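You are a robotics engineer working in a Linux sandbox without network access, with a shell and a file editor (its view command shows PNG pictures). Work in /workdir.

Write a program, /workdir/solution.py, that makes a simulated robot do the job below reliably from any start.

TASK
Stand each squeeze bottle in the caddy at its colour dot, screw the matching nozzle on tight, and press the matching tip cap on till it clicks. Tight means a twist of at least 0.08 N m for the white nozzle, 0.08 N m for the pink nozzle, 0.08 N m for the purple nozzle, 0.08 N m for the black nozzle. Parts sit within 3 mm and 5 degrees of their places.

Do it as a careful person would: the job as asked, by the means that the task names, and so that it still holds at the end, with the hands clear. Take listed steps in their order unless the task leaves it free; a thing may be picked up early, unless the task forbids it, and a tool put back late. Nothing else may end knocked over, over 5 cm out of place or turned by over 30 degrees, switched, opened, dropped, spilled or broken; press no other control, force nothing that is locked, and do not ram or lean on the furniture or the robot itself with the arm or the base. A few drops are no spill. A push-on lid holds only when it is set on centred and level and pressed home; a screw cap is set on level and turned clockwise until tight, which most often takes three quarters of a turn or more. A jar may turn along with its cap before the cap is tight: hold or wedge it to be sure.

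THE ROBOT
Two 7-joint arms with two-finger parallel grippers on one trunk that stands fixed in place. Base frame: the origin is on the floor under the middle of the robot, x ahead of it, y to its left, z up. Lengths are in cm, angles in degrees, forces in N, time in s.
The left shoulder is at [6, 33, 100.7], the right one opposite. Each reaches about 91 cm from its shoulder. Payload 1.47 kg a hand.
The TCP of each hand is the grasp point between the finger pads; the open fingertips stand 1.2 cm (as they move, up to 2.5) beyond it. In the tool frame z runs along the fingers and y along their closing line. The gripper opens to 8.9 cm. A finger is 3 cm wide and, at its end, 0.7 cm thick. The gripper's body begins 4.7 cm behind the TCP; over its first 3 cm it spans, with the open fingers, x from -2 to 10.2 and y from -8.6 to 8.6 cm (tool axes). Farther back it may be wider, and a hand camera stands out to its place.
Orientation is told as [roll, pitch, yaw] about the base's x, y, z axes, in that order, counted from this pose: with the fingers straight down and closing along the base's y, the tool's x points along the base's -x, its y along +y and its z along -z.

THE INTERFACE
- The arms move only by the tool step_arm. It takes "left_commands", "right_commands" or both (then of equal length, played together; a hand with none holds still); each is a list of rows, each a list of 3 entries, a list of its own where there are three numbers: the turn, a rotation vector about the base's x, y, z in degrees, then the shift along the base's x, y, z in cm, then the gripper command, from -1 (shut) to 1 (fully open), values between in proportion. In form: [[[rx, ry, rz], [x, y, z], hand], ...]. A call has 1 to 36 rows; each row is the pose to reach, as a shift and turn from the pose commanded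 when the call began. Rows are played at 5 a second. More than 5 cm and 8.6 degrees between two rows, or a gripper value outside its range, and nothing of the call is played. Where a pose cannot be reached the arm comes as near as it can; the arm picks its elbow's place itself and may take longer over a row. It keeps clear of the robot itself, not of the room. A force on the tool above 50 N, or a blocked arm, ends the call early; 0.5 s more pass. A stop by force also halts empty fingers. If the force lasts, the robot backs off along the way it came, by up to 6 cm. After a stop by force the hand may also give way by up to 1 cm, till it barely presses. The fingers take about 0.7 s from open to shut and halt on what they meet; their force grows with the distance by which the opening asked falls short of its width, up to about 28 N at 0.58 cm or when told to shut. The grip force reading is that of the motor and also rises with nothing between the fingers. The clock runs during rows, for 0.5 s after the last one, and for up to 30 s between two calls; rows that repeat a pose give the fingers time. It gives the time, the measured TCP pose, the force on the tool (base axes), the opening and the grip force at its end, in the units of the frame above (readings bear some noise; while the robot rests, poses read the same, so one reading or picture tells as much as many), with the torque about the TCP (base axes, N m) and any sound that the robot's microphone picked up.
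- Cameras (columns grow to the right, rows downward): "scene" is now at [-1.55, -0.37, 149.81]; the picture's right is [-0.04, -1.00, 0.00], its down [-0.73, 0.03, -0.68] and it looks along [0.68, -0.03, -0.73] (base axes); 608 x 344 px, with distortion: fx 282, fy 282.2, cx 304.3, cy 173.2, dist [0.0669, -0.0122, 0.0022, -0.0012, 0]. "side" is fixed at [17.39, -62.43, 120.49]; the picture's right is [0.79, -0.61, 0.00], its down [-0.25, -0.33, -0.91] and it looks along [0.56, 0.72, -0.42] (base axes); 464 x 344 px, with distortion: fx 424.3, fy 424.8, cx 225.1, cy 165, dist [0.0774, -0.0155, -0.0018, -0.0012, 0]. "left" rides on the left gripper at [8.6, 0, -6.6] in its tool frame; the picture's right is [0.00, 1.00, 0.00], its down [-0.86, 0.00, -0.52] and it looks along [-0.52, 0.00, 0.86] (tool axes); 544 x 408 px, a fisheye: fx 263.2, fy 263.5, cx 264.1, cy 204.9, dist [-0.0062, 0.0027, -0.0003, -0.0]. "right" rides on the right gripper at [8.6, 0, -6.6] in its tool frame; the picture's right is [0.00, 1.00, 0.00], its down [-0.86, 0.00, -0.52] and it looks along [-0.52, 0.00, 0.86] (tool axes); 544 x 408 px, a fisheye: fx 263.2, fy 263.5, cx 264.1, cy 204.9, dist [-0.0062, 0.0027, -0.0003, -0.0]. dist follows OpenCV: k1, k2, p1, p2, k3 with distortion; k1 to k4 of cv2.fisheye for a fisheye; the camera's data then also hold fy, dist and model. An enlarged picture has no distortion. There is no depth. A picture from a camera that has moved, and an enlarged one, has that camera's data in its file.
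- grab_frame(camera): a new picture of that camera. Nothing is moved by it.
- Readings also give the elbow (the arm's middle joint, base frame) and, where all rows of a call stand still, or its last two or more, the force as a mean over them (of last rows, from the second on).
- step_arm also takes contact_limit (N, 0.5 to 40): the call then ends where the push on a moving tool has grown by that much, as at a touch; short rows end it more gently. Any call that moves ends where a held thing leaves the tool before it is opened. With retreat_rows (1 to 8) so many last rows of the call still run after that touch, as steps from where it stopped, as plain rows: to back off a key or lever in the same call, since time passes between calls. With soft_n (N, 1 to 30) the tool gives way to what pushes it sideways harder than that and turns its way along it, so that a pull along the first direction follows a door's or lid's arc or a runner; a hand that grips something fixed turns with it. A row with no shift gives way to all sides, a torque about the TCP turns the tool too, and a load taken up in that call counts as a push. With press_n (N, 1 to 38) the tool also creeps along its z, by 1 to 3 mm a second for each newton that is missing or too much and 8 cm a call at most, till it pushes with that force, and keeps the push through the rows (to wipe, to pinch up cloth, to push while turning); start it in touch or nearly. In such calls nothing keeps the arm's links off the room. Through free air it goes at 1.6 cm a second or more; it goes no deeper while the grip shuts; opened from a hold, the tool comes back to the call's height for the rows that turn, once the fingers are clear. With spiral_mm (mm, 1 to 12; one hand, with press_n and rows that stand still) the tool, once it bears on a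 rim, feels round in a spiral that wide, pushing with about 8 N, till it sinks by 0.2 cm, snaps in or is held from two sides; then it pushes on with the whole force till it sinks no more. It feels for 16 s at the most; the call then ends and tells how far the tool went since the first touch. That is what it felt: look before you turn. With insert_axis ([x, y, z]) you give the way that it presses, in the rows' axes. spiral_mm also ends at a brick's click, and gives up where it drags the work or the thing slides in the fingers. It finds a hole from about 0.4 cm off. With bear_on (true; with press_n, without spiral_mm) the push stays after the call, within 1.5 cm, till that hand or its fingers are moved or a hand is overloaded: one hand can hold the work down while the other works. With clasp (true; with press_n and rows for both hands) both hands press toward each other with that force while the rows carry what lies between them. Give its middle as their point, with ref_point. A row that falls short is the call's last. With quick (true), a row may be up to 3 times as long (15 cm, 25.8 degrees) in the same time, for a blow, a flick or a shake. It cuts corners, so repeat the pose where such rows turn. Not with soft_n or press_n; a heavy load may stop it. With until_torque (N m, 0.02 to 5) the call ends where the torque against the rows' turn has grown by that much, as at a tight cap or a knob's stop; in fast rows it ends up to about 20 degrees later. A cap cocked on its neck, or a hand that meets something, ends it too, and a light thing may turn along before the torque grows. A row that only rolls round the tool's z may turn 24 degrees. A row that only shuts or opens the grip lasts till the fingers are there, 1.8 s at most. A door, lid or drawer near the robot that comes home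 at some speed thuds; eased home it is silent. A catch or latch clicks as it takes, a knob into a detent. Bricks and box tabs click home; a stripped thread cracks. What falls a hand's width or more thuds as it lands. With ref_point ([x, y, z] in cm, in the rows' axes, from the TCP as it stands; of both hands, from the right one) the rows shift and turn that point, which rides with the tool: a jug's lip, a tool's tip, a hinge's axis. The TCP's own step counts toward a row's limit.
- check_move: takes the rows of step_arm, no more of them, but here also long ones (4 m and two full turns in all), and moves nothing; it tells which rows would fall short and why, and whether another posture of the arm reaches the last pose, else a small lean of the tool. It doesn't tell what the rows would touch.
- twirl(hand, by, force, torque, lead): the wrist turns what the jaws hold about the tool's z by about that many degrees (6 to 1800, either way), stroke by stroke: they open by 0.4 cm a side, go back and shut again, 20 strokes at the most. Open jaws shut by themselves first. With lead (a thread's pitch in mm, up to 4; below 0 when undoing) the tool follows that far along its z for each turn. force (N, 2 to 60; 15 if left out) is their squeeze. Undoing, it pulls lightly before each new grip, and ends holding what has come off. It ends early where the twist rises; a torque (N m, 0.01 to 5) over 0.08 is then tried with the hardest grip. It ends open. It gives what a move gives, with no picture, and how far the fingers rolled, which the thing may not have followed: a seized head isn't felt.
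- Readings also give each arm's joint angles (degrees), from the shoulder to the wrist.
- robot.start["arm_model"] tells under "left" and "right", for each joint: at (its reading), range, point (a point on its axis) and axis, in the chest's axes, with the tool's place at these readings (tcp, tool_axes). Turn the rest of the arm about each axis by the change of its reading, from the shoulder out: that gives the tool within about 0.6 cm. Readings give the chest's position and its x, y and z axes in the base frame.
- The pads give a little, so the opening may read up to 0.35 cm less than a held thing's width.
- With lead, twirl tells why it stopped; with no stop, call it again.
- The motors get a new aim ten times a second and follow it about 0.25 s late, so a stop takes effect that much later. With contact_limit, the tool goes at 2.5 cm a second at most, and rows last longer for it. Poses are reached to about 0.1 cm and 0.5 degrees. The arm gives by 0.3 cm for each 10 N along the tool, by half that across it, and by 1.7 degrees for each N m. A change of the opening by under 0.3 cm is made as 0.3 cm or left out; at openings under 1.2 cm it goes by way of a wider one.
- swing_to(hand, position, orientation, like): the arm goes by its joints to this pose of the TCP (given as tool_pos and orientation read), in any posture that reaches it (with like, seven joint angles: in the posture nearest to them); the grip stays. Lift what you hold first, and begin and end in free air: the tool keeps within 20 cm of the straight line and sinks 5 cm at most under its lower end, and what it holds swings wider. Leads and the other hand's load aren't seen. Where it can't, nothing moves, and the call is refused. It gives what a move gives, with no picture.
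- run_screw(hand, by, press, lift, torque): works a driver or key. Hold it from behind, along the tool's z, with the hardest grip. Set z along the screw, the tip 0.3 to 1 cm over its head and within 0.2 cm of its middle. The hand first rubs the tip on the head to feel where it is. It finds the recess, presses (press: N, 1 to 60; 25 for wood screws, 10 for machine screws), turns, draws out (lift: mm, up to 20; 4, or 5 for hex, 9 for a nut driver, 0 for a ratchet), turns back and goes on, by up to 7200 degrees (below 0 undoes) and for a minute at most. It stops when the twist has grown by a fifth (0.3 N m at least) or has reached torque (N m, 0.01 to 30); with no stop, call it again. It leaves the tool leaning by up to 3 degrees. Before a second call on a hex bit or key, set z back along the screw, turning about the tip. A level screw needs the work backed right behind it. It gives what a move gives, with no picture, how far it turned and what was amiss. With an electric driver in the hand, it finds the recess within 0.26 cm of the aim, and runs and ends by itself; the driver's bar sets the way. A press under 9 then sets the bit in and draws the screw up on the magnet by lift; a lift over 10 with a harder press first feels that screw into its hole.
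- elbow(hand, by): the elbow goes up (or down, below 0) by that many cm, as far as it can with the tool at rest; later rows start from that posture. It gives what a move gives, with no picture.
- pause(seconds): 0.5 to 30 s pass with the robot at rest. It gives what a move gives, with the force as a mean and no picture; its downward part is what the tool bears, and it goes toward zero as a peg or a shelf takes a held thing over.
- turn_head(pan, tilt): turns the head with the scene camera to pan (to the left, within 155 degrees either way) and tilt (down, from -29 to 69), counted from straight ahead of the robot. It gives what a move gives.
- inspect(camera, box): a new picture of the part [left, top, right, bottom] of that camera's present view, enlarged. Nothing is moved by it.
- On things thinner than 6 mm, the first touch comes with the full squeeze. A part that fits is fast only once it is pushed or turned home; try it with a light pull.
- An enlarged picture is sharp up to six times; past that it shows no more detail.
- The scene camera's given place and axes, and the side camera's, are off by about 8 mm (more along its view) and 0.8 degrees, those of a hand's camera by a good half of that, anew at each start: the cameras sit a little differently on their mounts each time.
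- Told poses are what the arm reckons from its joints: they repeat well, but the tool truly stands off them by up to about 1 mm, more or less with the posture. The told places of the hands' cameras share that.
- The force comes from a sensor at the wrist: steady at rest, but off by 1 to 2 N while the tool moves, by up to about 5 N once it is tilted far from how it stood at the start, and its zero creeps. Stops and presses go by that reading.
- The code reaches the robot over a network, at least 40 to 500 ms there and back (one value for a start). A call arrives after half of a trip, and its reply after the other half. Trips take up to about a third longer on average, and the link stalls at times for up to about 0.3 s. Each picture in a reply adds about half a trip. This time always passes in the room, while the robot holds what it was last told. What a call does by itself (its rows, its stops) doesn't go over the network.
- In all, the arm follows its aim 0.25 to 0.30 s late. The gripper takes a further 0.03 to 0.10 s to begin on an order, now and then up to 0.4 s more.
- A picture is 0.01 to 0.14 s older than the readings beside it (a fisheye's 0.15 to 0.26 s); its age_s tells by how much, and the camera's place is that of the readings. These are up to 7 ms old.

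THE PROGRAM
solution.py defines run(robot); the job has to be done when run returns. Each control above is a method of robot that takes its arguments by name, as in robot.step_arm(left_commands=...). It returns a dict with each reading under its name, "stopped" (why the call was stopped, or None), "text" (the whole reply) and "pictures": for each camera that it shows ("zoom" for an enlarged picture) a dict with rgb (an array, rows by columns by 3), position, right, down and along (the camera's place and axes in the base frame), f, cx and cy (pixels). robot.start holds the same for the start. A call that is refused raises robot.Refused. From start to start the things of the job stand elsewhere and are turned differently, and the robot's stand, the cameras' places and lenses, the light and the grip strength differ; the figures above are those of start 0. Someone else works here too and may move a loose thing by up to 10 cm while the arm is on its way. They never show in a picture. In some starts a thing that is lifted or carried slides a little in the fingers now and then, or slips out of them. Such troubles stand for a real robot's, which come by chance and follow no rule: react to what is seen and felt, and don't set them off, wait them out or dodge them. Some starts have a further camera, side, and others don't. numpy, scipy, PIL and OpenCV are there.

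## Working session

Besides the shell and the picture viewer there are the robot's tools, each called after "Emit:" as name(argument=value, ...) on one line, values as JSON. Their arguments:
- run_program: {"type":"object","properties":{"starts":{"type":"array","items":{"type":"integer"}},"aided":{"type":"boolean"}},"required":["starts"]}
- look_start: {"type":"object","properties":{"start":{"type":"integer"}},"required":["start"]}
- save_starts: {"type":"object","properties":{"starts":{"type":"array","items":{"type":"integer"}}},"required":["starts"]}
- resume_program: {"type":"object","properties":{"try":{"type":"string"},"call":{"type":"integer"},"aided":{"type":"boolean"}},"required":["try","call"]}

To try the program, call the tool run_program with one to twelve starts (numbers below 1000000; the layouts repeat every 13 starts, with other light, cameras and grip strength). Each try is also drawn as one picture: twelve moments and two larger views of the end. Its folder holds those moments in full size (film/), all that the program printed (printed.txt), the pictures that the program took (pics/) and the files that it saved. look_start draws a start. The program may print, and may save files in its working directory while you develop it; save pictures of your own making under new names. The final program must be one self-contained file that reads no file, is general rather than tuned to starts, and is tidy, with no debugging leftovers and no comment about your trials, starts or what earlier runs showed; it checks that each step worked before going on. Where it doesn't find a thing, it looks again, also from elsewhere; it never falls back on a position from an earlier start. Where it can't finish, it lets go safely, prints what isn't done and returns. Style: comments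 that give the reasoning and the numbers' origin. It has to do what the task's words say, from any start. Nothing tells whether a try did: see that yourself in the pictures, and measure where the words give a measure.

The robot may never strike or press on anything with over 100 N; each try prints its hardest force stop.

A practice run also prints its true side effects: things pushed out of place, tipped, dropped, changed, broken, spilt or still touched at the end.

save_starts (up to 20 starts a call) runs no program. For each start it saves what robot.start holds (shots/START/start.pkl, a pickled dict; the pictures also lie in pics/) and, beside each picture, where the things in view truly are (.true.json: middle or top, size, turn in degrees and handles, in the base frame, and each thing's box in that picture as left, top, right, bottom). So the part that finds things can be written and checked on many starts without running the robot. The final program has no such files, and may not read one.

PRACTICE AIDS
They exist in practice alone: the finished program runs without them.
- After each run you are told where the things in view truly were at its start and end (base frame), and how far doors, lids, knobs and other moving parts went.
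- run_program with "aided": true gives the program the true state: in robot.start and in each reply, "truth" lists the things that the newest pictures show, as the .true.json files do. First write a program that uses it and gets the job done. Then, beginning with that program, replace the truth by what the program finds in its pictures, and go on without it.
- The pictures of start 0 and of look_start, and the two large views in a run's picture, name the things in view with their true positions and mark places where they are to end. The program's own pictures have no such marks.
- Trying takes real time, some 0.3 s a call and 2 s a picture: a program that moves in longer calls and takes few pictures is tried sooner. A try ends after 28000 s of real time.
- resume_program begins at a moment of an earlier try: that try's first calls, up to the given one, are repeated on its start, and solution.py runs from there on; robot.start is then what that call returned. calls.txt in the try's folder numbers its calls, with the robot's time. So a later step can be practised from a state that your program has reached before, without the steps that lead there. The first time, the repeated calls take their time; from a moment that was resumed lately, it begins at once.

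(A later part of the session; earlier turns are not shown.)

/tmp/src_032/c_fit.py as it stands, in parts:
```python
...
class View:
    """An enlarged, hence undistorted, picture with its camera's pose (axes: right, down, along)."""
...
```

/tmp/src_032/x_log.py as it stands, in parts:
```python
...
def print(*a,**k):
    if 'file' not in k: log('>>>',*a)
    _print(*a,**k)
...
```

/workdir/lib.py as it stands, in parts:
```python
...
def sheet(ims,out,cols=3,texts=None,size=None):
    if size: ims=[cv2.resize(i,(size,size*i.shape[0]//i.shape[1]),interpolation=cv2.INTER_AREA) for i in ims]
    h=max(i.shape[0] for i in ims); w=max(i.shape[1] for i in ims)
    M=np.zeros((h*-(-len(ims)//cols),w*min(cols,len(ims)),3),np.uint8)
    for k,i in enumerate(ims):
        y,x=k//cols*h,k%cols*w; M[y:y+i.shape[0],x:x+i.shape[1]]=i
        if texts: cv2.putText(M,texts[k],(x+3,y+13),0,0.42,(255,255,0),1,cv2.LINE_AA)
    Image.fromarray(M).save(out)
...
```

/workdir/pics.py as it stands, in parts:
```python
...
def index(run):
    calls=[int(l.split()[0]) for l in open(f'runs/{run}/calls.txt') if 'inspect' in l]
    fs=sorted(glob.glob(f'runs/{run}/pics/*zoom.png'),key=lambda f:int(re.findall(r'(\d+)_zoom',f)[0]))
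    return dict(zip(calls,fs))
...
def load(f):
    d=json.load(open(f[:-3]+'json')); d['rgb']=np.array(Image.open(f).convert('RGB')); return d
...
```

```bash
cd /workdir; cat > t24.py <<'E'
import pickle,glob,numpy as np,os
for d in sorted(glob.glob('shots/*'),key=lambda s:int(s.split('/')[1])):
    s=pickle.load(open(d+'/start.pkl','rb'))
    out=[]
    for c in ('left','right','scene','side'):
        if c not in s['pictures']: out.append('      -       '); continue
        r=s['pictures'][c]['rgb']
        g=r.astype(float).mean(-1)
        out.append(f"{g.mean():4.0f} p90 {np.percentile(g,90):3.0f} c{(r.max(-1)>=250).mean():.2f}")
    print(d.split('/')[1].rjust(5),' | '.join(out))
E
python t24.py; ls runs | tail -30; cat lib.py; cat pics.py
```

```text
    0  110 p90 196 c0.00 |  106 p90 165 c0.00 |  119 p90 189 c0.00 |  119 p90 179 c0.00
    1  102 p90 171 c0.00 |  118 p90 184 c0.01 |  127 p90 184 c0.02 |  120 p90 177 c0.00
    2   96 p90 162 c0.00 |  109 p90 174 c0.01 |  141 p90 214 c0.05 |  126 p90 184 c0.00
    3  112 p90 190 c0.00 |   98 p90 160 c0.00 |  134 p90 194 c0.00 |  136 p90 194 c0.00
    4  106 p90 186 c0.00 |  109 p90 180 c0.00 |  134 p90 204 c0.01 |  144 p90 202 c0.00
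    5  103 p90 189 c0.00 |  117 p90 189 c0.01 |  126 p90 205 c0.02 |  134 p90 196 c0.01
    6  119 p90 217 c0.00 |   94 p90 154 c0.00 |  136 p90 209 c0.02 |  138 p90 197 c0.00
    7  112 p90 194 c0.00 |  107 p90 167 c0.00 |  124 p90 193 c0.02 |  137 p90 208 c0.01
    8  115 p90 190 c0.00 |  135 p90 219 c0.14 |  160 p90 243 c0.12 |  132 p90 190 c0.00
    9  121 p90 200 c0.00 |  120 p90 190 c0.02 |  159 p90 217 c0.04 |  134 p90 193 c0.00
   10  123 p90 226 c0.02 |  120 p90 188 c0.02 |  129 p90 202 c0.01 |  121 p90 182 c0.00
   11  118 p90 193 c0.05 |   91 p90 145 c0.00 |  130 p90 202 c0.00 |  118 p90 168 c0.00
   12  104 p90 180 c0.00 |  109 p90 159 c0.00 |  135 p90 193 c0.00 |  120 p90 188 c0.00
 1000  115 p90 191 c0.01 |  110 p90 170 c0.00 |  142 p90 220 c0.04 |  132 p90 190 c0.00
 1001  108 p90 181 c0.00 |   99 p90 157 c0.00 |  119 p90 178 c0.00 |  114 p90 166 c0.00
 1002  101 p90 172 c0.00 |  100 p90 165 c0.00 |  131 p90 187 c0.03 |  132 p90 204 c0.00
 1003  116 p90 222 c0.00 |  119 p90 184 c0.00 |  126 p90 191 c0.00 |  126 p90 182 c0.00
 1004  134 p90 220 c0.12 |  116 p90 178 c0.00 |  140 p90 219 c0.02 |  125 p90 184 c0.00
 1005  122 p90 211 c0.08 |  129 p90 214 c0.07 |  141 p90 214 c0.03 |  137 p90 215 c0.00
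 1006  130 p90 223 c0.06 |  117 p90 186 c0.00 |  149 p90 221 c0.03 |  131 p90 192 c0.00
 1007  133 p90 229 c0.04 |  102 p90 165 c0.00 |  129 p90 200 c0.02 |  136 p90 202 c0.00
 1008  132 p90 244 c0.14 |  121 p90 196 c0.03 |  119 p90 179 c0.00 |  139 p90 200 c0.01
 1009  109 p90 176 c0.00 |   99 p90 161 c0.00 |  134 p90 204 c0.04 |  126 p90 190 c0.00
 1010  103 p90 183 c0.00 |  116 p90 180 c0.01 |  150 p90 222 c0.06 |  121 p90 192 c0.00
 1011  114 p90 203 c0.03 |  123 p90 196 c0.02 |  139 p90 210 c0.04 |  122 p90 174 c0.00
 1012  129 p90 212 c0.08 |  127 p90 214 c0.11 |  127 p90 211 c0.00 |  135 p90 198 c0.00
 1013  100 p90 179 c0.00 |  100 p90 164 c0.00 |  125 p90 195 c0.00 |  121 p90 172 c0.00
 1014  125 p90 221 c0.02 |  122 p90 190 c0.03 |  134 p90 213 c0.03 |  133 p90 204 c0.00
 1015  109 p90 199 c0.00 |  102 p90 161 c0.00 |  137 p90 209 c0.03 |  132 p90 189 c0.00
 1016  128 p90 213 c0.05 |  128 p90 198 c0.01 |  145 p90 210 c0.01 |  150 p90 217 c0.03
 1017  134 p90 234 c0.03 |   79 p90 129 c0.00 |  139 p90 217 c0.00 |  145 p90 212 c0.01
 1018  107 p90 196 c0.00 |  108 p90 184 c0.01 |  122 p90 179 c0.00 |  141 p90 215 c0.00
 1019  111 p90 176 c0.00 |  113 p90 181 c0.00 |  127 p90 189 c0.01 |  112 p90 164 c0.00
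 1020  119 p90 218 c0.00 |  103 p90 161 c0.00 |  114 p90 180 c0.00 |  115 p90 170 c0.00
 1021  102 p90 176 c0.00 |   87 p90 135 c0.00 |  126 p90 199 c0.01 |  111 p90 166 c0.00
 1022  119 p90 212 c0.01 |  106 p90 197 c0.00 |  142 p90 209 c0.01 |  136 p90 197 c0.00
 1023  113 p90 182 c0.00 |  117 p90 187 c0.04 |  129 p90 180 c0.00 |  118 p90 184 c0.00
 1024  118 p90 199 c0.00 |  105 p90 159 c0.00 |  130 p90 202 c0.02 |  123 p90 184 c0.00
 1025  127 p90 235 c0.10 |  100 p90 149 c0.00 |  149 p90 232 c0.07 |  113 p90 179 c0.00
 1026  116 p90 196 c0.00 |  111 p90 176 c0.00 |  163 p90 245 c0.10 |  131 p90 199 c0.00
 1027  120 p90 217 c0.09 |  115 p90 181 c0.01 |  143 p90 216 c0.04 |  127 p90 202 c0.00
 1028  102 p90 172 c0.00 |  107 p90 178 c0.00 |  140 p90 214 c0.04 |  122 p90 175 c0.00
 1029  132 p90 201 c0.00 |  122 p90 190 c0.01 |  151 p90 220 c0.05 |  132 p90 205 c0.00
 1030  101 p90 163 c0.00 |  105 p90 173 c0.00 |  130 p90 197 c0.03 |  122 p90 185 c0.00
 1031  101 p90 164 c0.00 |  104 p90 175 c0.00 |  134 p90 204 c0.03 |  121 p90 184 c0.00
 1032   95 p90 162 c0.00 |  109 p90 174 c0.00 |  118 p90 186 c0.01 |  111 p90 170 c0.00
 1033  107 p90 177 c0.00 |  104 p90 167 c0.00 |  152 p90 236 c0.10 |  127 p90 180 c0.00
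 1034  134 p90 238 c0.10 |  132 p90 214 c0.04 |  132 p90 209 c0.00 |  149 p90 218 c0.03
 1035  116 p90 189 c0.00 |  126 p90 210 c0.03 |  137 p90 194 c0.00 |  135 p90 187 c0.00
 1036  105 p90 172 c0.00 |  106 p90 171 c0.00 |  131 p90 198 c0.00 |  115 p90 164 c0.00
 1037  100 p90 170 c0.00 |   95 p90 146 c0.00 |  119 p90 179 c0.00 |  131 p90 182 c0.01
 1038  114 p90 189 c0.03 |   90 p90 147 c0.00 |  127 p90 201 c0.02 |  119 p90 183 c0.00
 1039  121 p90 215 c0.00 |  111 p90 176 c0.00 |  168 p90 251 c0.15 |  128 p90 187 c0.00
026_start155
026_start156
026_start157
026_start158
026_start159
026_start160
026_start161
026_start162
026_start163
026_start164
027_start158
028_start158
029_start158
030_start2
030_start7
031_start2
031_start7
031_start9
032_start165
032_start166
032_start167
032_start168
032_start169
032_start170
032_start171
032_start172
032_start173
032_start174
032_start175
032_start176
import pickle, glob, json, time, sys
from PIL import Image
for f in sorted(glob.glob('/workdir/src/[a-v]_*.py')): exec(compile(open(f).read(),f,'exec'))
np.set_printoptions(precision=2,suppress=True,linewidth=170)
import dev
def told(p): return pose(np.array([p['right'],p['down'],p['along']]).T,p['position'])
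def draw(view,items,s=1,gamma=1.0):
    im=(255*(view.rgb/255)**gamma).astype(np.uint8); im=cv2.resize(im,None,fx=s,fy=s,interpolation=cv2.INTER_CUBIC)
    for T,shape,screens,*col in items:
        p,n=outline(view,T,shape,screens); uv=view.project(apply(T,p))
        for u,v in ((uv+.5)*s-.5).round().astype(int): im[v:v+1+(s>1),u:u+1+(s>1)]=col[0] if col else (0,255,0)
    return im
def sheet(ims,out,cols=3,texts=None,size=None):
    if size: ims=[cv2.resize(i,(size,size*i.shape[0]//i.shape[1]),interpolation=cv2.INTER_AREA) for i in ims]
    h=max(i.shape[0] for i in ims); w=max(i.shape[1] for i in ims)
    M=np.zeros((h*-(-len(ims)//cols),w*min(cols,len(ims)),3),np.uint8)
    for k,i in enumerate(ims):
        y,x=k//cols*h,k%cols*w; M[y:y+i.shape[0],x:x+i.shape[1]]=i
        if texts: cv2.putText(M,texts[k],(x+3,y+13),0,0.42,(255,255,0),1,cv2.LINE_AA)
    Image.fromarray(M).save(out)
from scipy import optimize
def outline_idx(view,T,shape,screens=(),step=5):
    out=[];base=np.r_[0,np.cumsum([len(p.points) for p in shape])]; A=[];B=[];S=[];Nn=[]
    for k,piece in enumerate(shape):
        uv=view.project(apply(T,piece.points)); loop=cv2.convexHull(uv.astype(np.float32),returnPoints=False)[:,0]
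        sides=uv[np.roll(loop,-1)]-uv[loop]; ends=np.r_[0,np.cumsum(np.linalg.norm(sides,axis=1))]
        s=np.arange(step/2,ends[-1],step); i=np.searchsorted(ends,s)-1
        A+=[base[k]+loop[i]];B+=[base[k]+np.roll(loop,-1)[i]];S+=[(s-ends[i])/(ends[i+1]-ends[i])];Nn+=[unit(sides[i])[:,::-1]*[1,-1]]
    A,B,S,Nn=np.concatenate(A),np.concatenate(B),np.concatenate(S)[:,None],np.vstack(Nn)
    P=np.vstack([p.points for p in shape]); world=apply(T,P[A]*(1-S)+P[B]*S); seen=view.shows(view.project(world))
    for at,pieces in [(T,shape),*screens]:
        back=np.linalg.inv(at); eye,there=apply(back,view.eye),apply(back,world)
        for piece in pieces: seen[seen]=~piece.hides(eye,there[seen])
    return A[seen],B[seen],S[seen],Nn[seen]
def bundle(build,g,sig,obs,Ts,tsig,slacks=(8,6,4,3,2,2,1.5,1.5)):
    """obs: (pose index, view, arg, screens); build(g,arg)->list of point arrays"""
    g=np.array(g,float); g0=g.copy(); ng=len(g); Ts=list(Ts); sig=np.array(sig,float)
    for slack in slacks:
        H=np.diag(np.r_[1/sig**2,np.tile(1/np.array(tsig,float)**2,len(Ts))]); b=np.zeros(len(H)); b[:ng]=(g0-g)/sig**2; ws=[];rs=[]
        for k,view,arg,screens in obs:
            T=Ts[k]; A,B,S,Nn=outline_idx(view,T,[Piece(p) for p in build(g,arg)],screens)
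            def uvs(g,T):
                P=np.vstack(build(g,arg)); return view.project(apply(T,P[A]*(1-S)+P[B]*S))
            uv=uvs(g,T); J=[np.sum((uvs(g+d,T)-uv)*Nn,1)*1e3 for d in np.eye(ng)*1e-3]
            J+=[np.sum((uvs(g,shifted(turned(T,d[3:],T[:3,3]),d[:3]))-uv)*Nn,1)*1e3 for d in np.eye(6)*1e-3]
            J=np.array(J).T; clear,where=edges_across(view,uv,Nn,int(3*slack)+2)
            W=clear*np.exp(-.5*(where/slack)**2); w=W.max(1); m=where[np.arange(len(J)),W.argmax(1)]
            ix=np.r_[np.arange(ng),ng+6*k+np.arange(6)]; H[np.ix_(ix,ix)]+=(J.T*w)@J; b[ix]+=J.T@(w*m); ws+=[w];rs+=[m]
        x=np.linalg.solve(H,b); g+=x[:ng]
        Ts=[shifted(turned(T,d[3:],T[:3,3]),d[:3]) for T,d in zip(Ts,x[ng:].reshape(-1,6))]
        w=np.concatenate(ws);r=np.concatenate(rs)
    print('score',w.mean().round(3),'rms',np.sqrt((w*r*r).sum()/w.sum()).round(2))
    return g,np.sqrt(np.diag(np.linalg.inv(H)))[:ng],Ts
from lib import *
import re
def index(run):
    calls=[int(l.split()[0]) for l in open(f'runs/{run}/calls.txt') if 'inspect' in l]
    fs=sorted(glob.glob(f'runs/{run}/pics/*zoom.png'),key=lambda f:int(re.findall(r'(\d+)_zoom',f)[0]))
    return dict(zip(calls,fs))
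def show(run,ns,cols=4,size=360):
    ix=index(run); sheet([np.array(Image.open(ix[n]).convert('RGB')) for n in ns],'v/m.png',cols,[str(n) for n in ns],size)
def load(f):
    d=json.load(open(f[:-3]+'json')); d['rgb']=np.array(Image.open(f).convert('RGB')); return d
def surveys(run):
    ix=index(run); return [n for n in ix if Image.open(ix[n]).size[0]!=Image.open(ix[n]).size[1] and n+1 in ix and Image.open(ix[n+1]).size[0]!=Image.open(ix[n+1]).size[1]]
if __name__=='__main__':
    run=sys.argv[1]
    if len(sys.argv)>2: show(run,[int(x) for x in sys.argv[2:]])
    else: print(list(index(run))); print(surveys(run))
```

```bash
cd /workdir; cat src/x_log.py; cat mk.sh lg.sh
```

```text
# ================= dev layer (never in the final file)
import pickle, time, sys, os, copy, traceback
np.set_printoptions(precision=2,suppress=True,linewidth=200)
EV=[]; LOG=open('log.txt','w'); TR={}; N=[0]; T0=time.time(); LIMIT=[int(x) for x in open('/workdir/limit.txt').read().split()]
def log(*a): print(f'{N[0]:4d}',*a,file=LOG,flush=True)
_print=print
def print(*a,**k):
    if 'file' not in k: log('>>>',*a)
    _print(*a,**k)
def tkey(t): return (t['centre'],t['yaw'],t['tilt'],t['foot_top_z'])
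class Proxy:
    def __init__(s,r): s.r=r; s.Refused=r.Refused; s.start=r.start; s.note(r.start)
    def note(s,r):
        for t in r.get('truth') or []:
            if any(k in t['name'] for k in ('squeeze','nozzle','tip cap','caddy')): TR[t['name']]=t
    def __getattr__(s,name):
        def call(**k):
            N[0]+=1
            if N[0]>LIMIT[0] or time.time()-T0>LIMIT[1]: raise SystemError('dev limit')
            try: r=getattr(s.r,name)(**k)
            except s.Refused as e: log(name,'REFUSED',str(e)[:200]); raise
            s.note(r); s.last=r; h=k.get('hand') or k.get('camera') or ('left' if 'left_commands' in k else 'right')
            EV.append(('call',N[0],name,{a:b for a,b in k.items() if 'commands' not in a},{a:b for a,b in r.items() if a not in('pictures',)}))
            extra=[l[:170] for l in r['text'].split('\n') if l and not l.startswith(('left_','right_','chest','head','t:','right joints','left joints','stops so','truth'))]
            if name!='inspect':
                g=lambda n:np.array(r[f'{h}_{n}'])
                log(f"{r['t']:.0f}s",name[:2],h[0],len(k.get(h+'_commands',[])),g('tool_pos'),'w',g('grip_width'),'F',np.array(r.get(h+'_mean force',g('contact_force'))),'Mz',g('wrist_torque')[2],
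                    ('dq %.0f'%np.abs(g('joint angles')-k['like']).max()) if 'like' in k else '',{a:b for a,b in k.items() if a in('contact_limit','until_torque')} or '',extra or '')
            return r
        return call
_zoom=Arm.zoom
def zoom(s,box,camera):
    v=_zoom(s,box,camera); v.n=N[0]; EV.append(('view',N[0],camera.copy(),s.T.copy(),s.width,s.hand,s.robot.last.get('truth'))); v.truth=s.robot.last.get('truth') or []
    return v
Arm.zoom=zoom
_fit=fit
def fit(T,sights,shifts,turns=(),pivot=(0,0,0)):
    R,sc=_fit(T,sights,shifts,turns,pivot); fr=sys._getframe(1); who=(fr.f_back if fr.f_code.co_name=='<listcomp>' else fr).f_code.co_name; shape=sights[0][1]
    kind=next((k for k in (BOTTLE,NOZZLE,CAP) if k.shape is shape),None); nm=kind.name if kind else 'caddy' if shape is CADDY_MARKS else 'finger'
    if who!='recognise':
        EV.append(('fit',N[0],who,nm,T,R,sc,[(v.n,[(a,[p.points for p in ps]) for a,ps in scr]) for v,_,scr in sights],np.array(shifts),np.array(turns),pivot))
        log('   fit',who,nm,'%.2f'%sc,'moved %.2f %.1f'%apart(T,R),terr(sights[-1][0],kind,R) if nm!='finger' else '')
    return R,sc
def terr(v,kind,T):
    mid=apply(T,kind.middle) if kind else T[:3,3]+UP*1.6
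    ts=[t for t in v.truth if (kind.name if kind else 'caddy') in t['name']]
    if not ts: return ''
    t=min(ts,key=lambda t:math.dist(t['centre'],mid)); tilt=math.degrees(math.acos(np.clip(T[2,2],-1,1)))
    return f"{t['name']} err {mid-t['centre']} tilt {tilt:.1f}/{t['tilt']} yaw {wrap(azimuth(T[:3,0] if tilt<45 else T[:3,2])-t['yaw'],90):.1f}"
_rec=recognise
def recognise(view,mask,kind,colour,spot,on_caddy,screens=()):
    sc,T=_rec(view,mask,kind,colour,spot,on_caddy,screens); EV.append(('rec',view.n,kind.name,spot,sc,T,colour)); log('   rec',view.n,colour,kind.name,spot,'%.2f'%sc,terr(view,kind,T) if T is not None else '')
    return sc,T
_mos=mosaic
def mosaic(views):
    v,s=_mos(views); v.n=-views[-1].n; v.truth=views[0].truth+views[1].truth; EV.append(('mosaic',views[-1].n)); return v,s
KN={k.name:k for k in (BOTTLE,NOZZLE,CAP)}
def state(j):
    sc=j.scene
    return dict(n=N[0],start=j.start0,arm=j.arm.hand,arms={h:(a.mount,a.opening,a.held and (a.held[0].name,a.held[1])) for h,a in j.arms.items()},wood=j.wood,
        job=copy.deepcopy({k:getattr(j,k) for k in('tight','parked','turned','troubles','in_doubt')}),other=np.packbits(sc.other),
        scene=copy.deepcopy({k:v for k,v in vars(sc).items() if k in('front','left','caddy','leaflet','pocket','litter')}),
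        loose={(k.name,c):T for (k,c),T in sc.loose.items()},built={c:[(k.name,T) for k,T in p] for c,p in sc.built.items()})
def restore(sc,st):
    vars(sc).update(st['scene']); sc.built={c:[(KN[k],T) for k,T in p] for c,p in st['built'].items()}
    sc.loose={(KN[k],c):T for (k,c),T in st['loose'].items()}; sc.other=np.unpackbits(st['other']).reshape(MAP_CELLS)>0
def wrapm(name):
    f=getattr(Job,name)
    def g(j,*a,**k):
        if name in('survey','screw','pick','drag'): EV.append(('state',N[0],name,state(j)))
        log('==',name,*[getattr(x,'name',x) for x in a if isinstance(x,(str,Kind,int))]); t=time.time()
        try: return f(j,*a,**k)
        except Trouble: raise
        except Exception: log(traceback.format_exc()); raise
    setattr(Job,name,g)
for _n in ('survey','pick','drag','place','screw','put_down','park','audit'): wrapm(_n)
_init=Job.__init__
def init(j,robot):
    st=None
    if 'arm_model' not in robot.start:
        tr,n=open('/workdir/resume.txt').read().split()[:2]
        st=[e[3] for e in pickle.load(open(f'/workdir/runs/{tr}/ev.pkl','rb')) if e[0]=='state' and e[1]==int(n)][0]
        robot.start={**st['start'],**robot.start,'pictures':st['start']['pictures']}; N[0]=st['n']
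    _init(j,robot); j.start0={k:robot.start[k] for k in('arm_model','chest axes','chest position')}
    j.start0['pictures']={h:{**robot.start['pictures'][h],'rgb':np.broadcast_to(np.uint8(0),(408,544,1))} for h in('left','right')}
    if st:
        j.arm=j.arms[st['arm']]; j.wood=st['wood']; vars(j).update(st['job']); restore(j.scene,st)
        for h,(m,o,held) in st['arms'].items(): a=j.arms[h]; a.mount=m; a.opening=o; a.held=held and (KN[held[0]],held[1])
Job.__init__=init
_run=run
def run(robot):
    t=time.time()
    try: _run(Proxy(robot))
    finally:
        pickle.dump(EV,open('ev.pkl','wb')); print(f'{N[0]} calls, {time.time()-t:.0f}s real, cpu {time.process_time():.0f}s')

if len(LIMIT)>2:
    def work(j):
        for t in range(LIMIT[2]):
            j.troubles=t; j.scene.loose={}; n=N[0]
            try: j.survey()
            except Trouble as e: print('trouble',e); continue
            EV.append(('state',N[0],'end',state(j))); out=[]
            for k,c in itertools.product((BOTTLE,NOZZLE,CAP),COLOURS):
                T=j.scene.loose.get((k,c)); t=TR.get(f"{c} {k.name.replace('bottle','squeeze bottle')}")
                if T is None: out.append(f'{c} {k.name} MISSING')
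                elif t and (math.dist(apply(T,k.middle),t['centre'])>.6 or lies(T)!=(t['tilt']>45)): out.append(f"{c} {k.name} OFF {apply(T,k.middle)-t['centre']}")
            print(N[0]-n,'calls',out)
    Job.work=work; Job.park=lambda j,f=Job.park: f(j) if j.arm.hand=='left' else None

# fault injection: inject.txt = "P_bottle P_nozzle P_cap phases"
INJ=open('/workdir/inject.txt').read().split(); RNG=[None]; DONE=set(); ARMED=[None]
_place=Job.place
if len(INJ)>4: Job.work=lambda j:[j.fit_all(k) for k in KINDS[:int(INJ[4])]]
def place(j,kind,colour):
    if RNG[0] is None: RNG[0]=np.random.default_rng(int(abs(j.scene.caddy[0,3])*1e4))
    if INJ and (kind,colour) not in DONE and RNG[0].random()<float(INJ[kind.level]):
        ph=RNG[0].choice(list(INJ[3])); ARMED[0]=[{'b':2,'m':2,'n':2,'a':3,'e':3}[ph],{'b':RNG[0].uniform(0,.4),'m':RNG[0].uniform(.4,.75),'n':RNG[0].uniform(.75,1),'a':0,'e':1}[ph],ph]
    DONE.add((kind,colour))
    try: return _place(j,kind,colour)
    finally: ARMED[0]=None
Job.place=place
_reach=Arm.reach
def reach(s,T):
    a=ARMED[0]
    if a:
        a[0]-=1
        if not a[0]:
            ARMED[0]=None; print(f'INJECT {a[2]} {a[1]:.2f}'); s.line(between(s.aim,T,a[1])); s.jaws(s.width+.6); s.line(s.aim); s.jaws(0)
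    _reach(s,T)
Arm.reach=reach
#!/bin/sh
cd /workdir; cat src/[a-v]_*.py > solution.py
[ "$1" = dev ] && cat src/x_log.py >> solution.py
python -c "import solution" && wc -l solution.py
#!/bin/sh
# lg.sh RUN FROM TO : compact log
awk -v a=$2 -v b=$3 '$1>=a && $1<=b' /workdir/runs/$1/log.txt | sed 's/ F \[/F[/; s/   */ /g; s/(\(right\|left\) hand): the//; s/; the commanded.*//; s/{.until_torque.: /UT/; s/{.contact_limit.: /CL/; s/ squeeze//' | cut -c1-${4:-170}
```

```bash
cd /workdir; cat > t25.py <<'E'
from pics import *
import os
for run in sorted(os.listdir('runs')):
    if not run[:3] in ('017','020','021','026','032'): continue
    fs=glob.glob(f'runs/{run}/pics/000_*.png')
    o=[]
    for c in('left','right'):
        f=f'runs/{run}/pics/000_{c}.png'
        if os.path.exists(f):
            r=np.array(Image.open(f).convert('RGB')); o.append(f"{r.mean():4.0f} c{(r.max(-1)>=250).mean():.2f} all{(r.min(-1)>=250).mean():.2f}")
    if any(float(x.split()[0])>128 or float(x.split()[0])<90 for x in o): print(run,o)
E
python t25.py; ls runs/032_start171 runs/032_start171/pics | head -30; cat runs/032_start171/printed.txt | head -60
```

```text
017_start100 [' 131 c0.02 all0.00', ' 110 c0.00 all0.00']
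017_start101 [' 130 c0.05 all0.00', '  97 c0.00 all0.00']
017_start106 [' 117 c0.00 all0.00', ' 144 c0.22 all0.03']
017_start107 [' 131 c0.09 all0.03', ' 132 c0.04 all0.02']
017_start108 [' 134 c0.07 all0.04', ' 111 c0.02 all0.00']
017_start110 [' 129 c0.08 all0.03', ' 106 c0.00 all0.00']
020_start133 [' 141 c0.20 all0.07', ' 109 c0.00 all0.00']
020_start134 [' 130 c0.09 all0.04', ' 131 c0.08 all0.02']
020_start137 [' 120 c0.01 all0.00', ' 131 c0.04 all0.00']
021_start145 [' 141 c0.12 all0.04', ' 116 c0.02 all0.00']
021_start150 [' 125 c0.00 all0.00', ' 130 c0.05 all0.02']
026_start157 [' 119 c0.01 all0.00', ' 129 c0.15 all0.01']
026_start164 [' 134 c0.09 all0.05', '  97 c0.00 all0.00']
032_start168 [' 104 c0.00 all0.00', ' 143 c0.14 all0.06']
032_start171 [' 193 c0.59 all0.38', ' 125 c0.04 all0.01']
032_start174 [' 105 c0.00 all0.00', '  88 c0.00 all0.00']
runs/032_start171:
calls.txt
film
film.png
pics
printed.txt
solution.py

runs/032_start171/pics:
000_left.json
000_left.png
000_right.json
000_right.png
000_scene.json
000_scene.png
000_side.json
000_side.png
020_zoom.json
020_zoom.png
021_zoom.json
021_zoom.png
025_zoom.json
025_zoom.png
028_zoom.json
028_zoom.png
033_zoom.json
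033_zoom.png
034_zoom.json
034_zoom.png
035_zoom.json
purple bottle: in place
black bottle: in place
trouble: the bottle is no longer between the fingers
trouble: no white or pink bottle is in sight
trouble: no white or pink bottle is in sight
trouble: there is no way to take the pink bottle
trouble: the fingers get no hold of the pink bottle
trouble: there is no way to take the pink bottle
trouble: there is no way to take the pink bottle
trouble: there is no way to take the pink bottle
trouble: no white bottle is in sight
trouble: no white bottle is in sight
trouble: no white bottle is in sight
trouble: no white bottle is in sight
trouble: no white bottle is in sight
trouble: no white bottle is in sight
purple nozzle: in place
purple nozzle: turned by 917 degrees, to a twist of 0.27 N m
trouble: no black nozzle is in sight
trouble: no black nozzle is in sight
trouble: no black nozzle is in sight
trouble: no black nozzle is in sight
trouble: no black nozzle is in sight
trouble: no black nozzle is in sight
trouble: no black nozzle is in sight
trouble: no black nozzle is in sight
trouble: there is no way to take the purple tip cap
purple tip cap: in place
pink bottle: drawn into the open
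pink bottle: in place
trouble: no white bottle is in sight
trouble: no white bottle is in sight
trouble: no white bottle is in sight
trouble: no white bottle is in sight
trouble: no white bottle is in sight
trouble: no white bottle is in sight
trouble: no white bottle is in sight
trouble: no white bottle is in sight
trouble: there is no way to take the black nozzle
pink nozzle: in place
pink nozzle: turned by 906 degrees, to a twist of 0.21 N m
black nozzle: moved to where it can be taken
trouble: no black nozzle is in sight
trouble: no black nozzle is in sight
trouble: no black nozzle is in sight
trouble: no black nozzle is in sight
trouble: no black nozzle is in sight
trouble: no black nozzle is in sight
trouble: there is no way to take the pink tip cap
trouble: there is no way to take the pink tip cap
pink tip cap: drawn into the open
pink tip cap: in place
white: NOT DONE: bottle stood in the caddy, nozzle screwed tight, tip cap pressed on
pink: done
purple: done
black: NOT DONE: nozzle screwed tight, tip cap pressed on
```

```bash
cd /workdir; python pics.py 032_start171 | cut -c1-900; python pics.py 032_start174 | cut -c1-900; cat runs/032_start174/printed.txt
```

```text
[16, 17, 20, 23, 27, 28, 29, 30, 31, 32, 33, 34, 35, 36, 37, 38, 39, 40, 41, 42, 43, 44, 45, 46, 47, 48, 53, 60, 61, 63, 64, 70, 75, 76, 86, 87, 90, 93, 97, 105, 106, 108, 109, 115, 120, 121, 122, 126, 137, 138, 140, 141, 143, 144, 145, 146, 147, 148, 149, 150, 151, 152, 153, 154, 155, 156, 157, 158, 159, 160, 161, 162, 163, 164, 165, 166, 167, 171, 172, 174, 175, 177, 178, 179, 180, 181, 182, 183, 184, 185, 186, 187, 188, 189, 190, 191, 192, 193, 194, 195, 199, 200, 202, 203, 205, 206, 207, 208, 209, 210, 211, 212, 213, 214, 215, 216, 217, 218, 222, 223, 225, 226, 228, 229, 230, 231, 232, 233,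 234, 235, 236, 237, 238, 239, 240, 241, 242, 243, 244, 245, 246, 247, 248, 249, 254, 269, 270, 272, 273, 275, 276, 277, 278, 279, 280, 281, 282, 283, 284, 285, 286, 287, 288, 289, 293, 294, 296, 297, 299, 300, 301, 302, 303, 304, 305, 306, 307, 308, 309, 310, 311, 312, 316, 317, 319, 320, 322, 323
[]
[18, 19, 22, 25, 29, 30, 31, 32, 33, 34, 35, 36, 37, 38, 39, 40, 41, 42, 43, 44, 45, 46, 47, 48, 49, 55, 62, 63, 75, 76, 79, 80, 81, 82, 83, 84, 85, 90, 97, 98, 100, 101, 108, 109, 111, 112, 119, 120, 122, 123, 130, 131, 133, 134, 149, 150, 153, 158, 165, 166, 168, 169, 176, 177, 179, 180, 187, 188, 190, 191, 198, 199, 201, 202, 217, 218, 221, 226, 233, 234, 236, 237, 244, 245, 247, 248, 255, 256, 258, 259, 266, 267, 269, 270, 285, 286, 289, 294, 301, 302, 304, 305, 312, 313, 315, 316, 323, 324, 326, 327, 334, 335, 337, 338, 353, 354, 357, 362, 369, 370, 372, 373, 380, 381, 383, 384, 391, 392, 394, 395, 402, 403, 405, 406, 421, 422, 425, 430, 437, 438, 440, 441, 448, 449, 451, 452, 459, 460, 462, 463, 470, 471, 473, 474, 489, 490, 493, 498, 505, 506, 508, 509, 516, 517, 519, 520, 527, 528, 530, 531, 538, 539, 541, 542, 557, 558, 561, 566, 574, 575, 577, 578, 584, 589, 590, 596, 607, 608,
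[]
trouble: the white pocket is not seen in its place
trouble: the white bottle does not go into its place
trouble: the white bottle does not go into its place
trouble: the white bottle does not go into its place
trouble: the white bottle does not go into its place
trouble: the white bottle does not go into its place
trouble: the white bottle does not go into its place
trouble: the white bottle does not go into its place
purple bottle: in place
black bottle: in place
pink bottle: in place
pink nozzle: in place
pink nozzle: turned by 910 degrees, to a twist of 0.27 N m
black nozzle: in place
black nozzle: turned by 909 degrees, to a twist of 0.45 N m
purple nozzle: in place
purple nozzle: turned by 921 degrees, to a twist of 0.26 N m
purple tip cap: in place
black tip cap: in place
pink tip cap: in place
trouble: the white pocket is not seen in its place
trouble: the white pocket is not seen in its place
trouble: the white pocket is not seen in its place
trouble: the white pocket is not seen in its place
trouble: the white pocket is not seen in its place
trouble: the white pocket is not seen in its place
trouble: the white pocket is not seen in its place
trouble: the white pocket is not seen in its place
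white: NOT DONE: bottle stood in the caddy, nozzle screwed tight, tip cap pressed on
pink: done
purple: done
black: done
```

```bash
cd /workdir; python pics.py 032_start174 29 30 62 63 75 76 97 98 ; cp v/m.png v/m174.png; python pics.py 032_start171 27 28 75 76 137 138 140 141; cp v/m.png v/m171.png; python - <<'E'
from pics import *
sheet([np.array(Image.open(f'runs/032_start171/pics/000_{c}.png').convert('RGB')) for c in ('left','right')],'v/s171.png',2)
E
sed -n 1,140p runs/032_start171/calls.txt | cut -c1-60 | awk '{print $1,$2,$3,$4,$5,$6}' | head -5
```

```text
1 1.8 s swing_to  
2 3.6 s swing_to  
3 5.4 s swing_to  
4 7.0 s swing_to  
5 8.5 s step_arm  
```

View /workdir/v/m174.png

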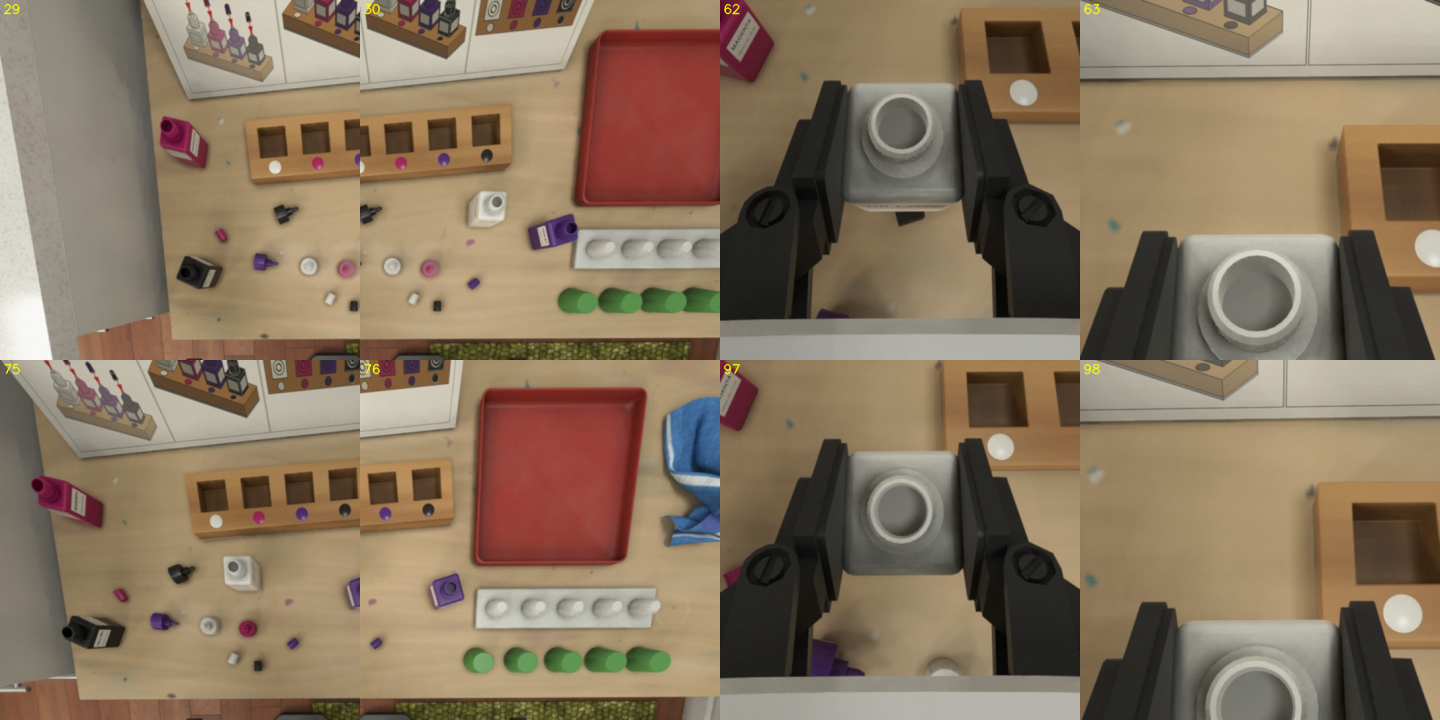

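View /workdir/v/m171.png

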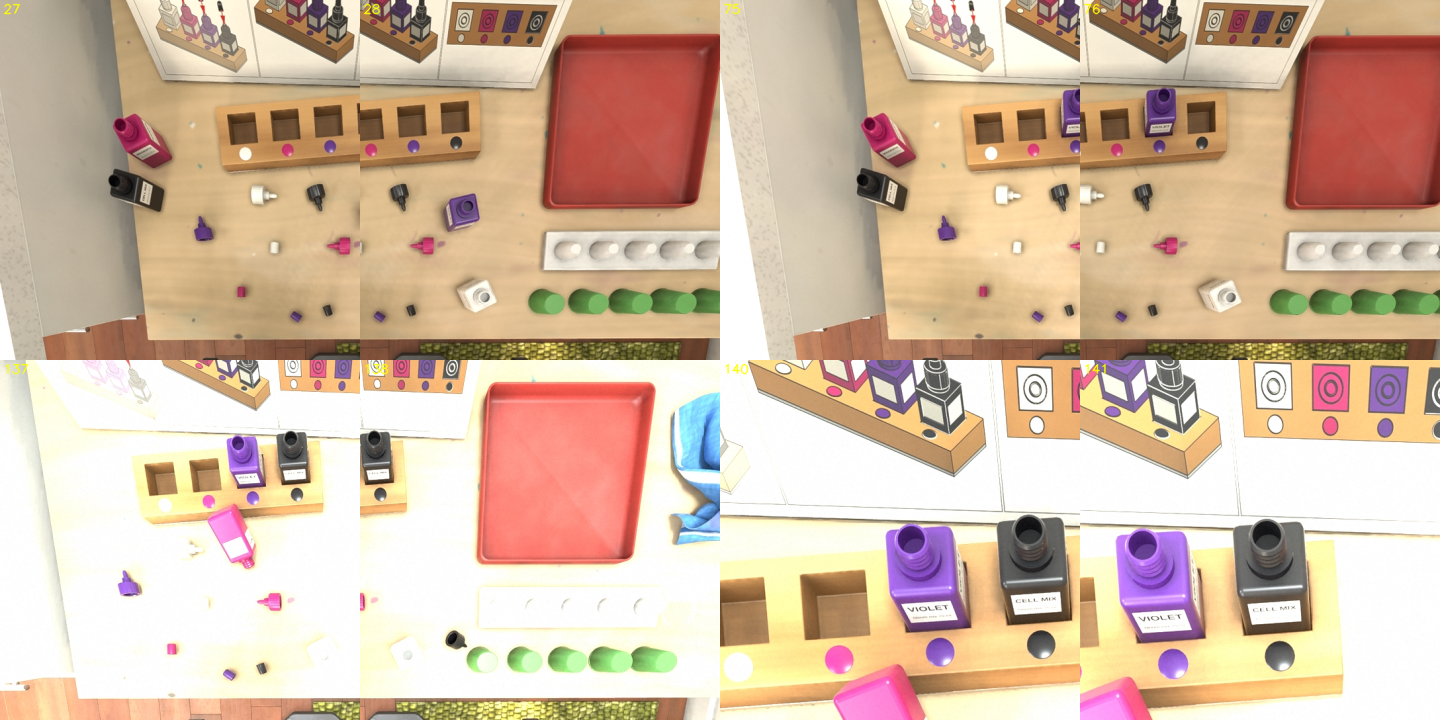

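View /workdir/v/s171.png

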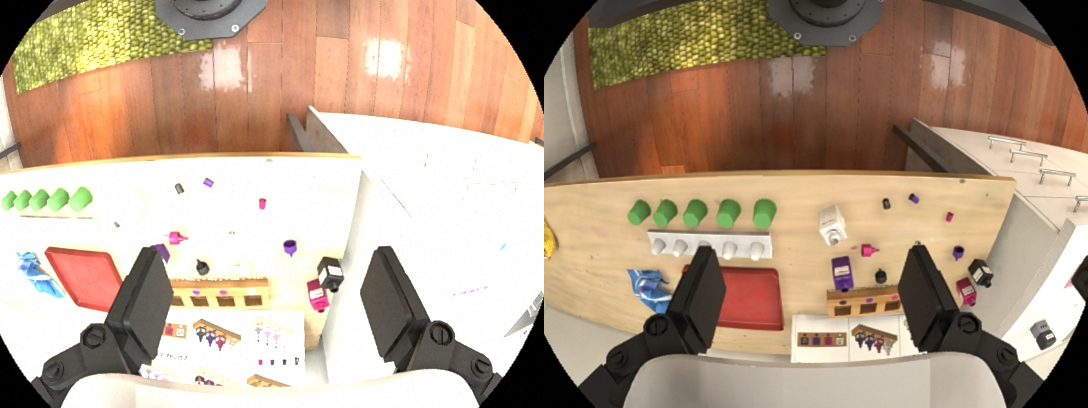

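```bash
cd /workdir; sed -n '/^class Planner/,$p' src/f_move.py
```

```text
class Planner:
    """Chooses the arm, the grasp and the postures for a part's way from the table to its place."""

    def __init__(self, scene, kins):
        self.scene, self.kins = scene, kins
        self.failed = []            # tool poses at which a grasp did not work

    def ranked(self, holds):
        """Ways to take a part, cheapest first; those that have failed count as dearer."""
        found = [(cost + 30 * sum(np.all(np.less(apart(tool, bad), (1, 10))) for bad in self.failed), tool, opening)
                 for cost, tool, opening in holds if tool is not None]
        return sorted(found, key=lambda grasp: grasp[0])

    def placings(self, hand, kind, colour, grip):
        """For a part held at `grip` (its pose in the tool frame): pairs of its pose in its place and the stances for that."""
        goal, found = self.scene.goal(kind, colour), []
        room = Room(self.kins[hand], self.scene.blocks(without=colour, taking=(kind, colour)), 2 * kind.radius + 0.8)
        tool = goal @ np.linalg.inv(grip)
        square = azimuth(goal[:3, 1]) - azimuth(np.cross(UP, tool[:3, 1]))
        for az in (0, -90, 90) if kind is BOTTLE else range(-75, 76, 15):
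            at = turned(goal, UP * (round(square / 90) * 90 + az if kind is BOTTLE else square + az), goal[:3, 3])
            stances = room.stances(approach(at @ np.linalg.inv(grip)))
            if stances:
                found.append((at, [(cost + 0.15 * abs(az), q) for cost, q in stances]))
        return found

    def picking(self, hand, tool, opening, blocks):
        return Room(self.kins[hand], blocks, opening).stances(descent(tool))

    def direct(self, kind, colour, T, blocks, at_work):
        """The cheapest (cost, hand, tool pose, opening, stances) for taking the part at T straight to its place."""
        best, placed = (math.inf,), {}
        for cost, tool, opening in self.ranked(grasps(kind, T)):
            grip = pinched(kind, tool, T)
            for hand in self.kins if cost < best[0] and fits_on(kind, grip) else ():
                stances = self.picking(hand, tool, opening, blocks)
                if stances:
                    key = hand, round(grip[2, 2], 2)
                    if key not in placed:
                        placed[key] = self.placings(hand, kind, colour, grip)
                    if placed[key]:
                        onward = [stance for _, ways in placed[key] for stance in ways]
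                        stances = sorted(((own + effort(q, onward), q) for own, q in stances), key=lambda stance: stance[0])
                        total = cost + stances[0][0] + 8 * (hand != at_work)
                        best = min(best, (total, hand, tool, opening, stances), key=lambda plan: plan[0])
        return best

    def clearings(self, kind, blocks):
        """Free places on the table for a part, best first: in the middle of both arms' reach, and with room around."""
        scene = self.scene
        x, y = np.meshgrid(np.arange(scene.front + 7, 68, 1.5), np.arange(-24, min(scene.left - 8, 24), 1.5))
        spots = np.column_stack([x.ravel(), y.ravel(), np.full(x.size, TABLE + 0.5)])
        around = [b for b in blocks if b[6] > TABLE + 0.5]
        free = clearance(spots[:, None], np.array([kind.length / 2]), around)
        cost = 0.25 * np.hypot(spots[:, 0] - 60, spots[:, 1] - scene.caddy[1, 3] / 3) - free.clip(max=5)
        chosen = []
        for i in np.argsort(cost):
            if free[i] > 1.5 and len(chosen) < 5 and all(math.dist(spots[i], other) > 5 for other in chosen):
                chosen.append(spots[i])
        return chosen

    def detour(self, kind, colour, T, blocks):
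        """For a part with no direct way: (hand, tool pose, opening, stances, a pose on the table that has one)."""
        picks = {}          # the best for each hand and each way that the part may point in it
        for cost, tool, opening in self.ranked(grasps(kind, T)):
            for hand in self.kins:
                key = hand, *pinched(kind, tool, T)[:3, 2].round(1)
                if key not in picks and len(picks) < 12 and (stances := self.picking(hand, tool, opening, blocks)):
                    picks[key] = cost + stances[0][0], hand, tool, opening, stances
        tilt = 0 if T[2, 2] > 0.7 else 90
        turns = [0, 35, -35, 70, -70, 100, -100, 180] if tilt else [0, -25, 25, 45] if kind is BOTTLE else [0]
        for spot, az in itertools.product(self.clearings(kind, blocks) if picks else (), turns):
            rest = kind.resting(spot, az, tilt)
            if self.direct(kind, colour, rest, blocks, None)[0] < 100:
                for _, hand, tool, opening, stances in sorted(picks.values(), key=lambda pick: pick[0]):
                    if self.settings(hand, kind, rest, pinched(kind, tool, T), blocks):
                        return hand, tool, opening, stances, rest
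        return None

    def dragging(self, kind, T, blocks):
        """For a part that is too hemmed in to be taken: (hand, the tool's poses from above it to a freer place on the
        table, opening, stances)."""
        points, around = apply(T, kind.points), [b for b in blocks if b[6] > TABLE + 0.5]
        sunk, drop, ends = max(0, -clearance(points, 0, around)), UP * (TABLE - kind.ground(T)), []
        for az, far, rise in itertools.product(range(0, 360, 20), (4, 7), (0.3, 3.5)):
            way, lift = heading(az) * far, UP * (sunk + rise)
            gaps = clearance(points + np.array([lift + way * s for s in np.linspace(0, 1, 8)] + [way + drop])[:, None], 0, around)
            x, y, _ = points.mean(0) + way
            if gaps.min() > min(0, gaps[0]) - 0.05 and gaps[-1] > 0.8 and x > self.scene.front + 4 and y < self.scene.left - 4:
                ends.append((0.3 * math.dist((x, y), (60, 0)) + 0.2 * far + 2 * rise - min(gaps[-1], 3), way, lift))
        for _, tool, opening in self.ranked(tweaks(kind, T, azimuth(self.scene.caddy[:3, 0]))) if ends else ():
            for hand, kin in self.kins.items():
                room = Room(kin, blocks, opening)
                if room.hand_gap(tool) > 0 and room.stances(descent(tool)):
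                    for _, way, lift in sorted(ends, key=lambda end: end[0])[:8]:
                        poses = descent(tool) + [shifted(tool, d) for d in (lift, lift + way / 2, lift + way, way + drop)]
                        if stances := room.stances(poses):
                            return hand, poses, opening, stances
        return None

    def settings(self, hand, kind, rest, grip, blocks):
        """Tool poses, each with its stances, that put a held part down at `rest`, or as near over it as the fingers allow."""
        for lift in (0, 0.4, 1, 1.6):
            step = 180 if lies(rest) else 90 if kind is BOTTLE else 30
            tools = [shifted(rest @ pose(rot(UP * a), np.zeros(3)) @ np.linalg.inv(grip), UP * lift) for a in range(0, 360, step)]
            found = [(tool, stances) for tool in tools if (stances := self.picking(hand, tool, 2 * kind.radius + 0.8, blocks))]
            if found:
                return found
        return []

    def strokes(self, colour, foot, at_work):
        """The best (hand, lean, azimuth, sweep, stances) for turning a nozzle clockwise, stroke by stroke."""
        best, blocks = (math.inf,), self.scene.blocks(without=colour)
        options = [(0.8 * (70 - sweep) + 0.5 * abs(lean - 48) + 8 * (hand != at_work), hand, lean, az, sweep)
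                   for hand in self.kins for lean in (36, 48, 60) for az in range(-45, 91, 15) for sweep in (70, 55, 40, 25)]
        for cost, hand, lean, az, sweep in sorted(options):
            if cost < best[0]:
                stances = Room(self.kins[hand], blocks, STROKE_OPENING).stances(stroke(foot, az, lean, sweep))
                if stances and cost + stances[0][0] < best[0]:
                    best = (cost + stances[0][0], hand, lean, az, sweep, stances)
        return best[1:]
```

```bash
cd /workdir
ls runs/*/ev.pkl | wc -l; python pics.py 032_start175 | cut -c1-400; cat > t26.py <<'E'
from pics import *
run=sys.argv[1]
EV=pickle.load(open(f'runs/{run}/ev.pkl','rb')); ix=index(run)
views={e[1]:e for e in EV if e[0]=='view'}
ims=[];tx=[]
for e in EV:
    if e[0]=='fit' and e[2]=='locate' and len(e[7])==2:
        for n,scr in e[7]:
            v=View(load(ix[n]),views[n][2]); ims.append(v.rgb.astype(np.uint8)); tx.append(f'{n} {e[3]}')
sheet(ims[:24],'v/m.png',8,tx,190)
E
python t26.py 020_start133
```

```text
75
[17, 18, 21, 24, 28, 29, 30, 31, 32, 33, 34, 35, 36, 37, 38, 39, 40, 41, 46, 53, 54, 56, 57, 63, 68, 69, 74, 83, 84, 86, 87, 96, 101, 102, 108, 116, 117, 119, 120, 126, 131, 132, 137, 146, 147, 149, 150, 159, 164, 165, 171, 182, 183, 185, 186, 192, 204, 265, 271, 272, 278, 287, 288, 290, 291, 297, 303, 358, 364, 365, 371, 381, 382, 384, 385, 391, 398, 457, 464, 465, 469, 480, 481, 483, 484, 490, 5
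[]
```

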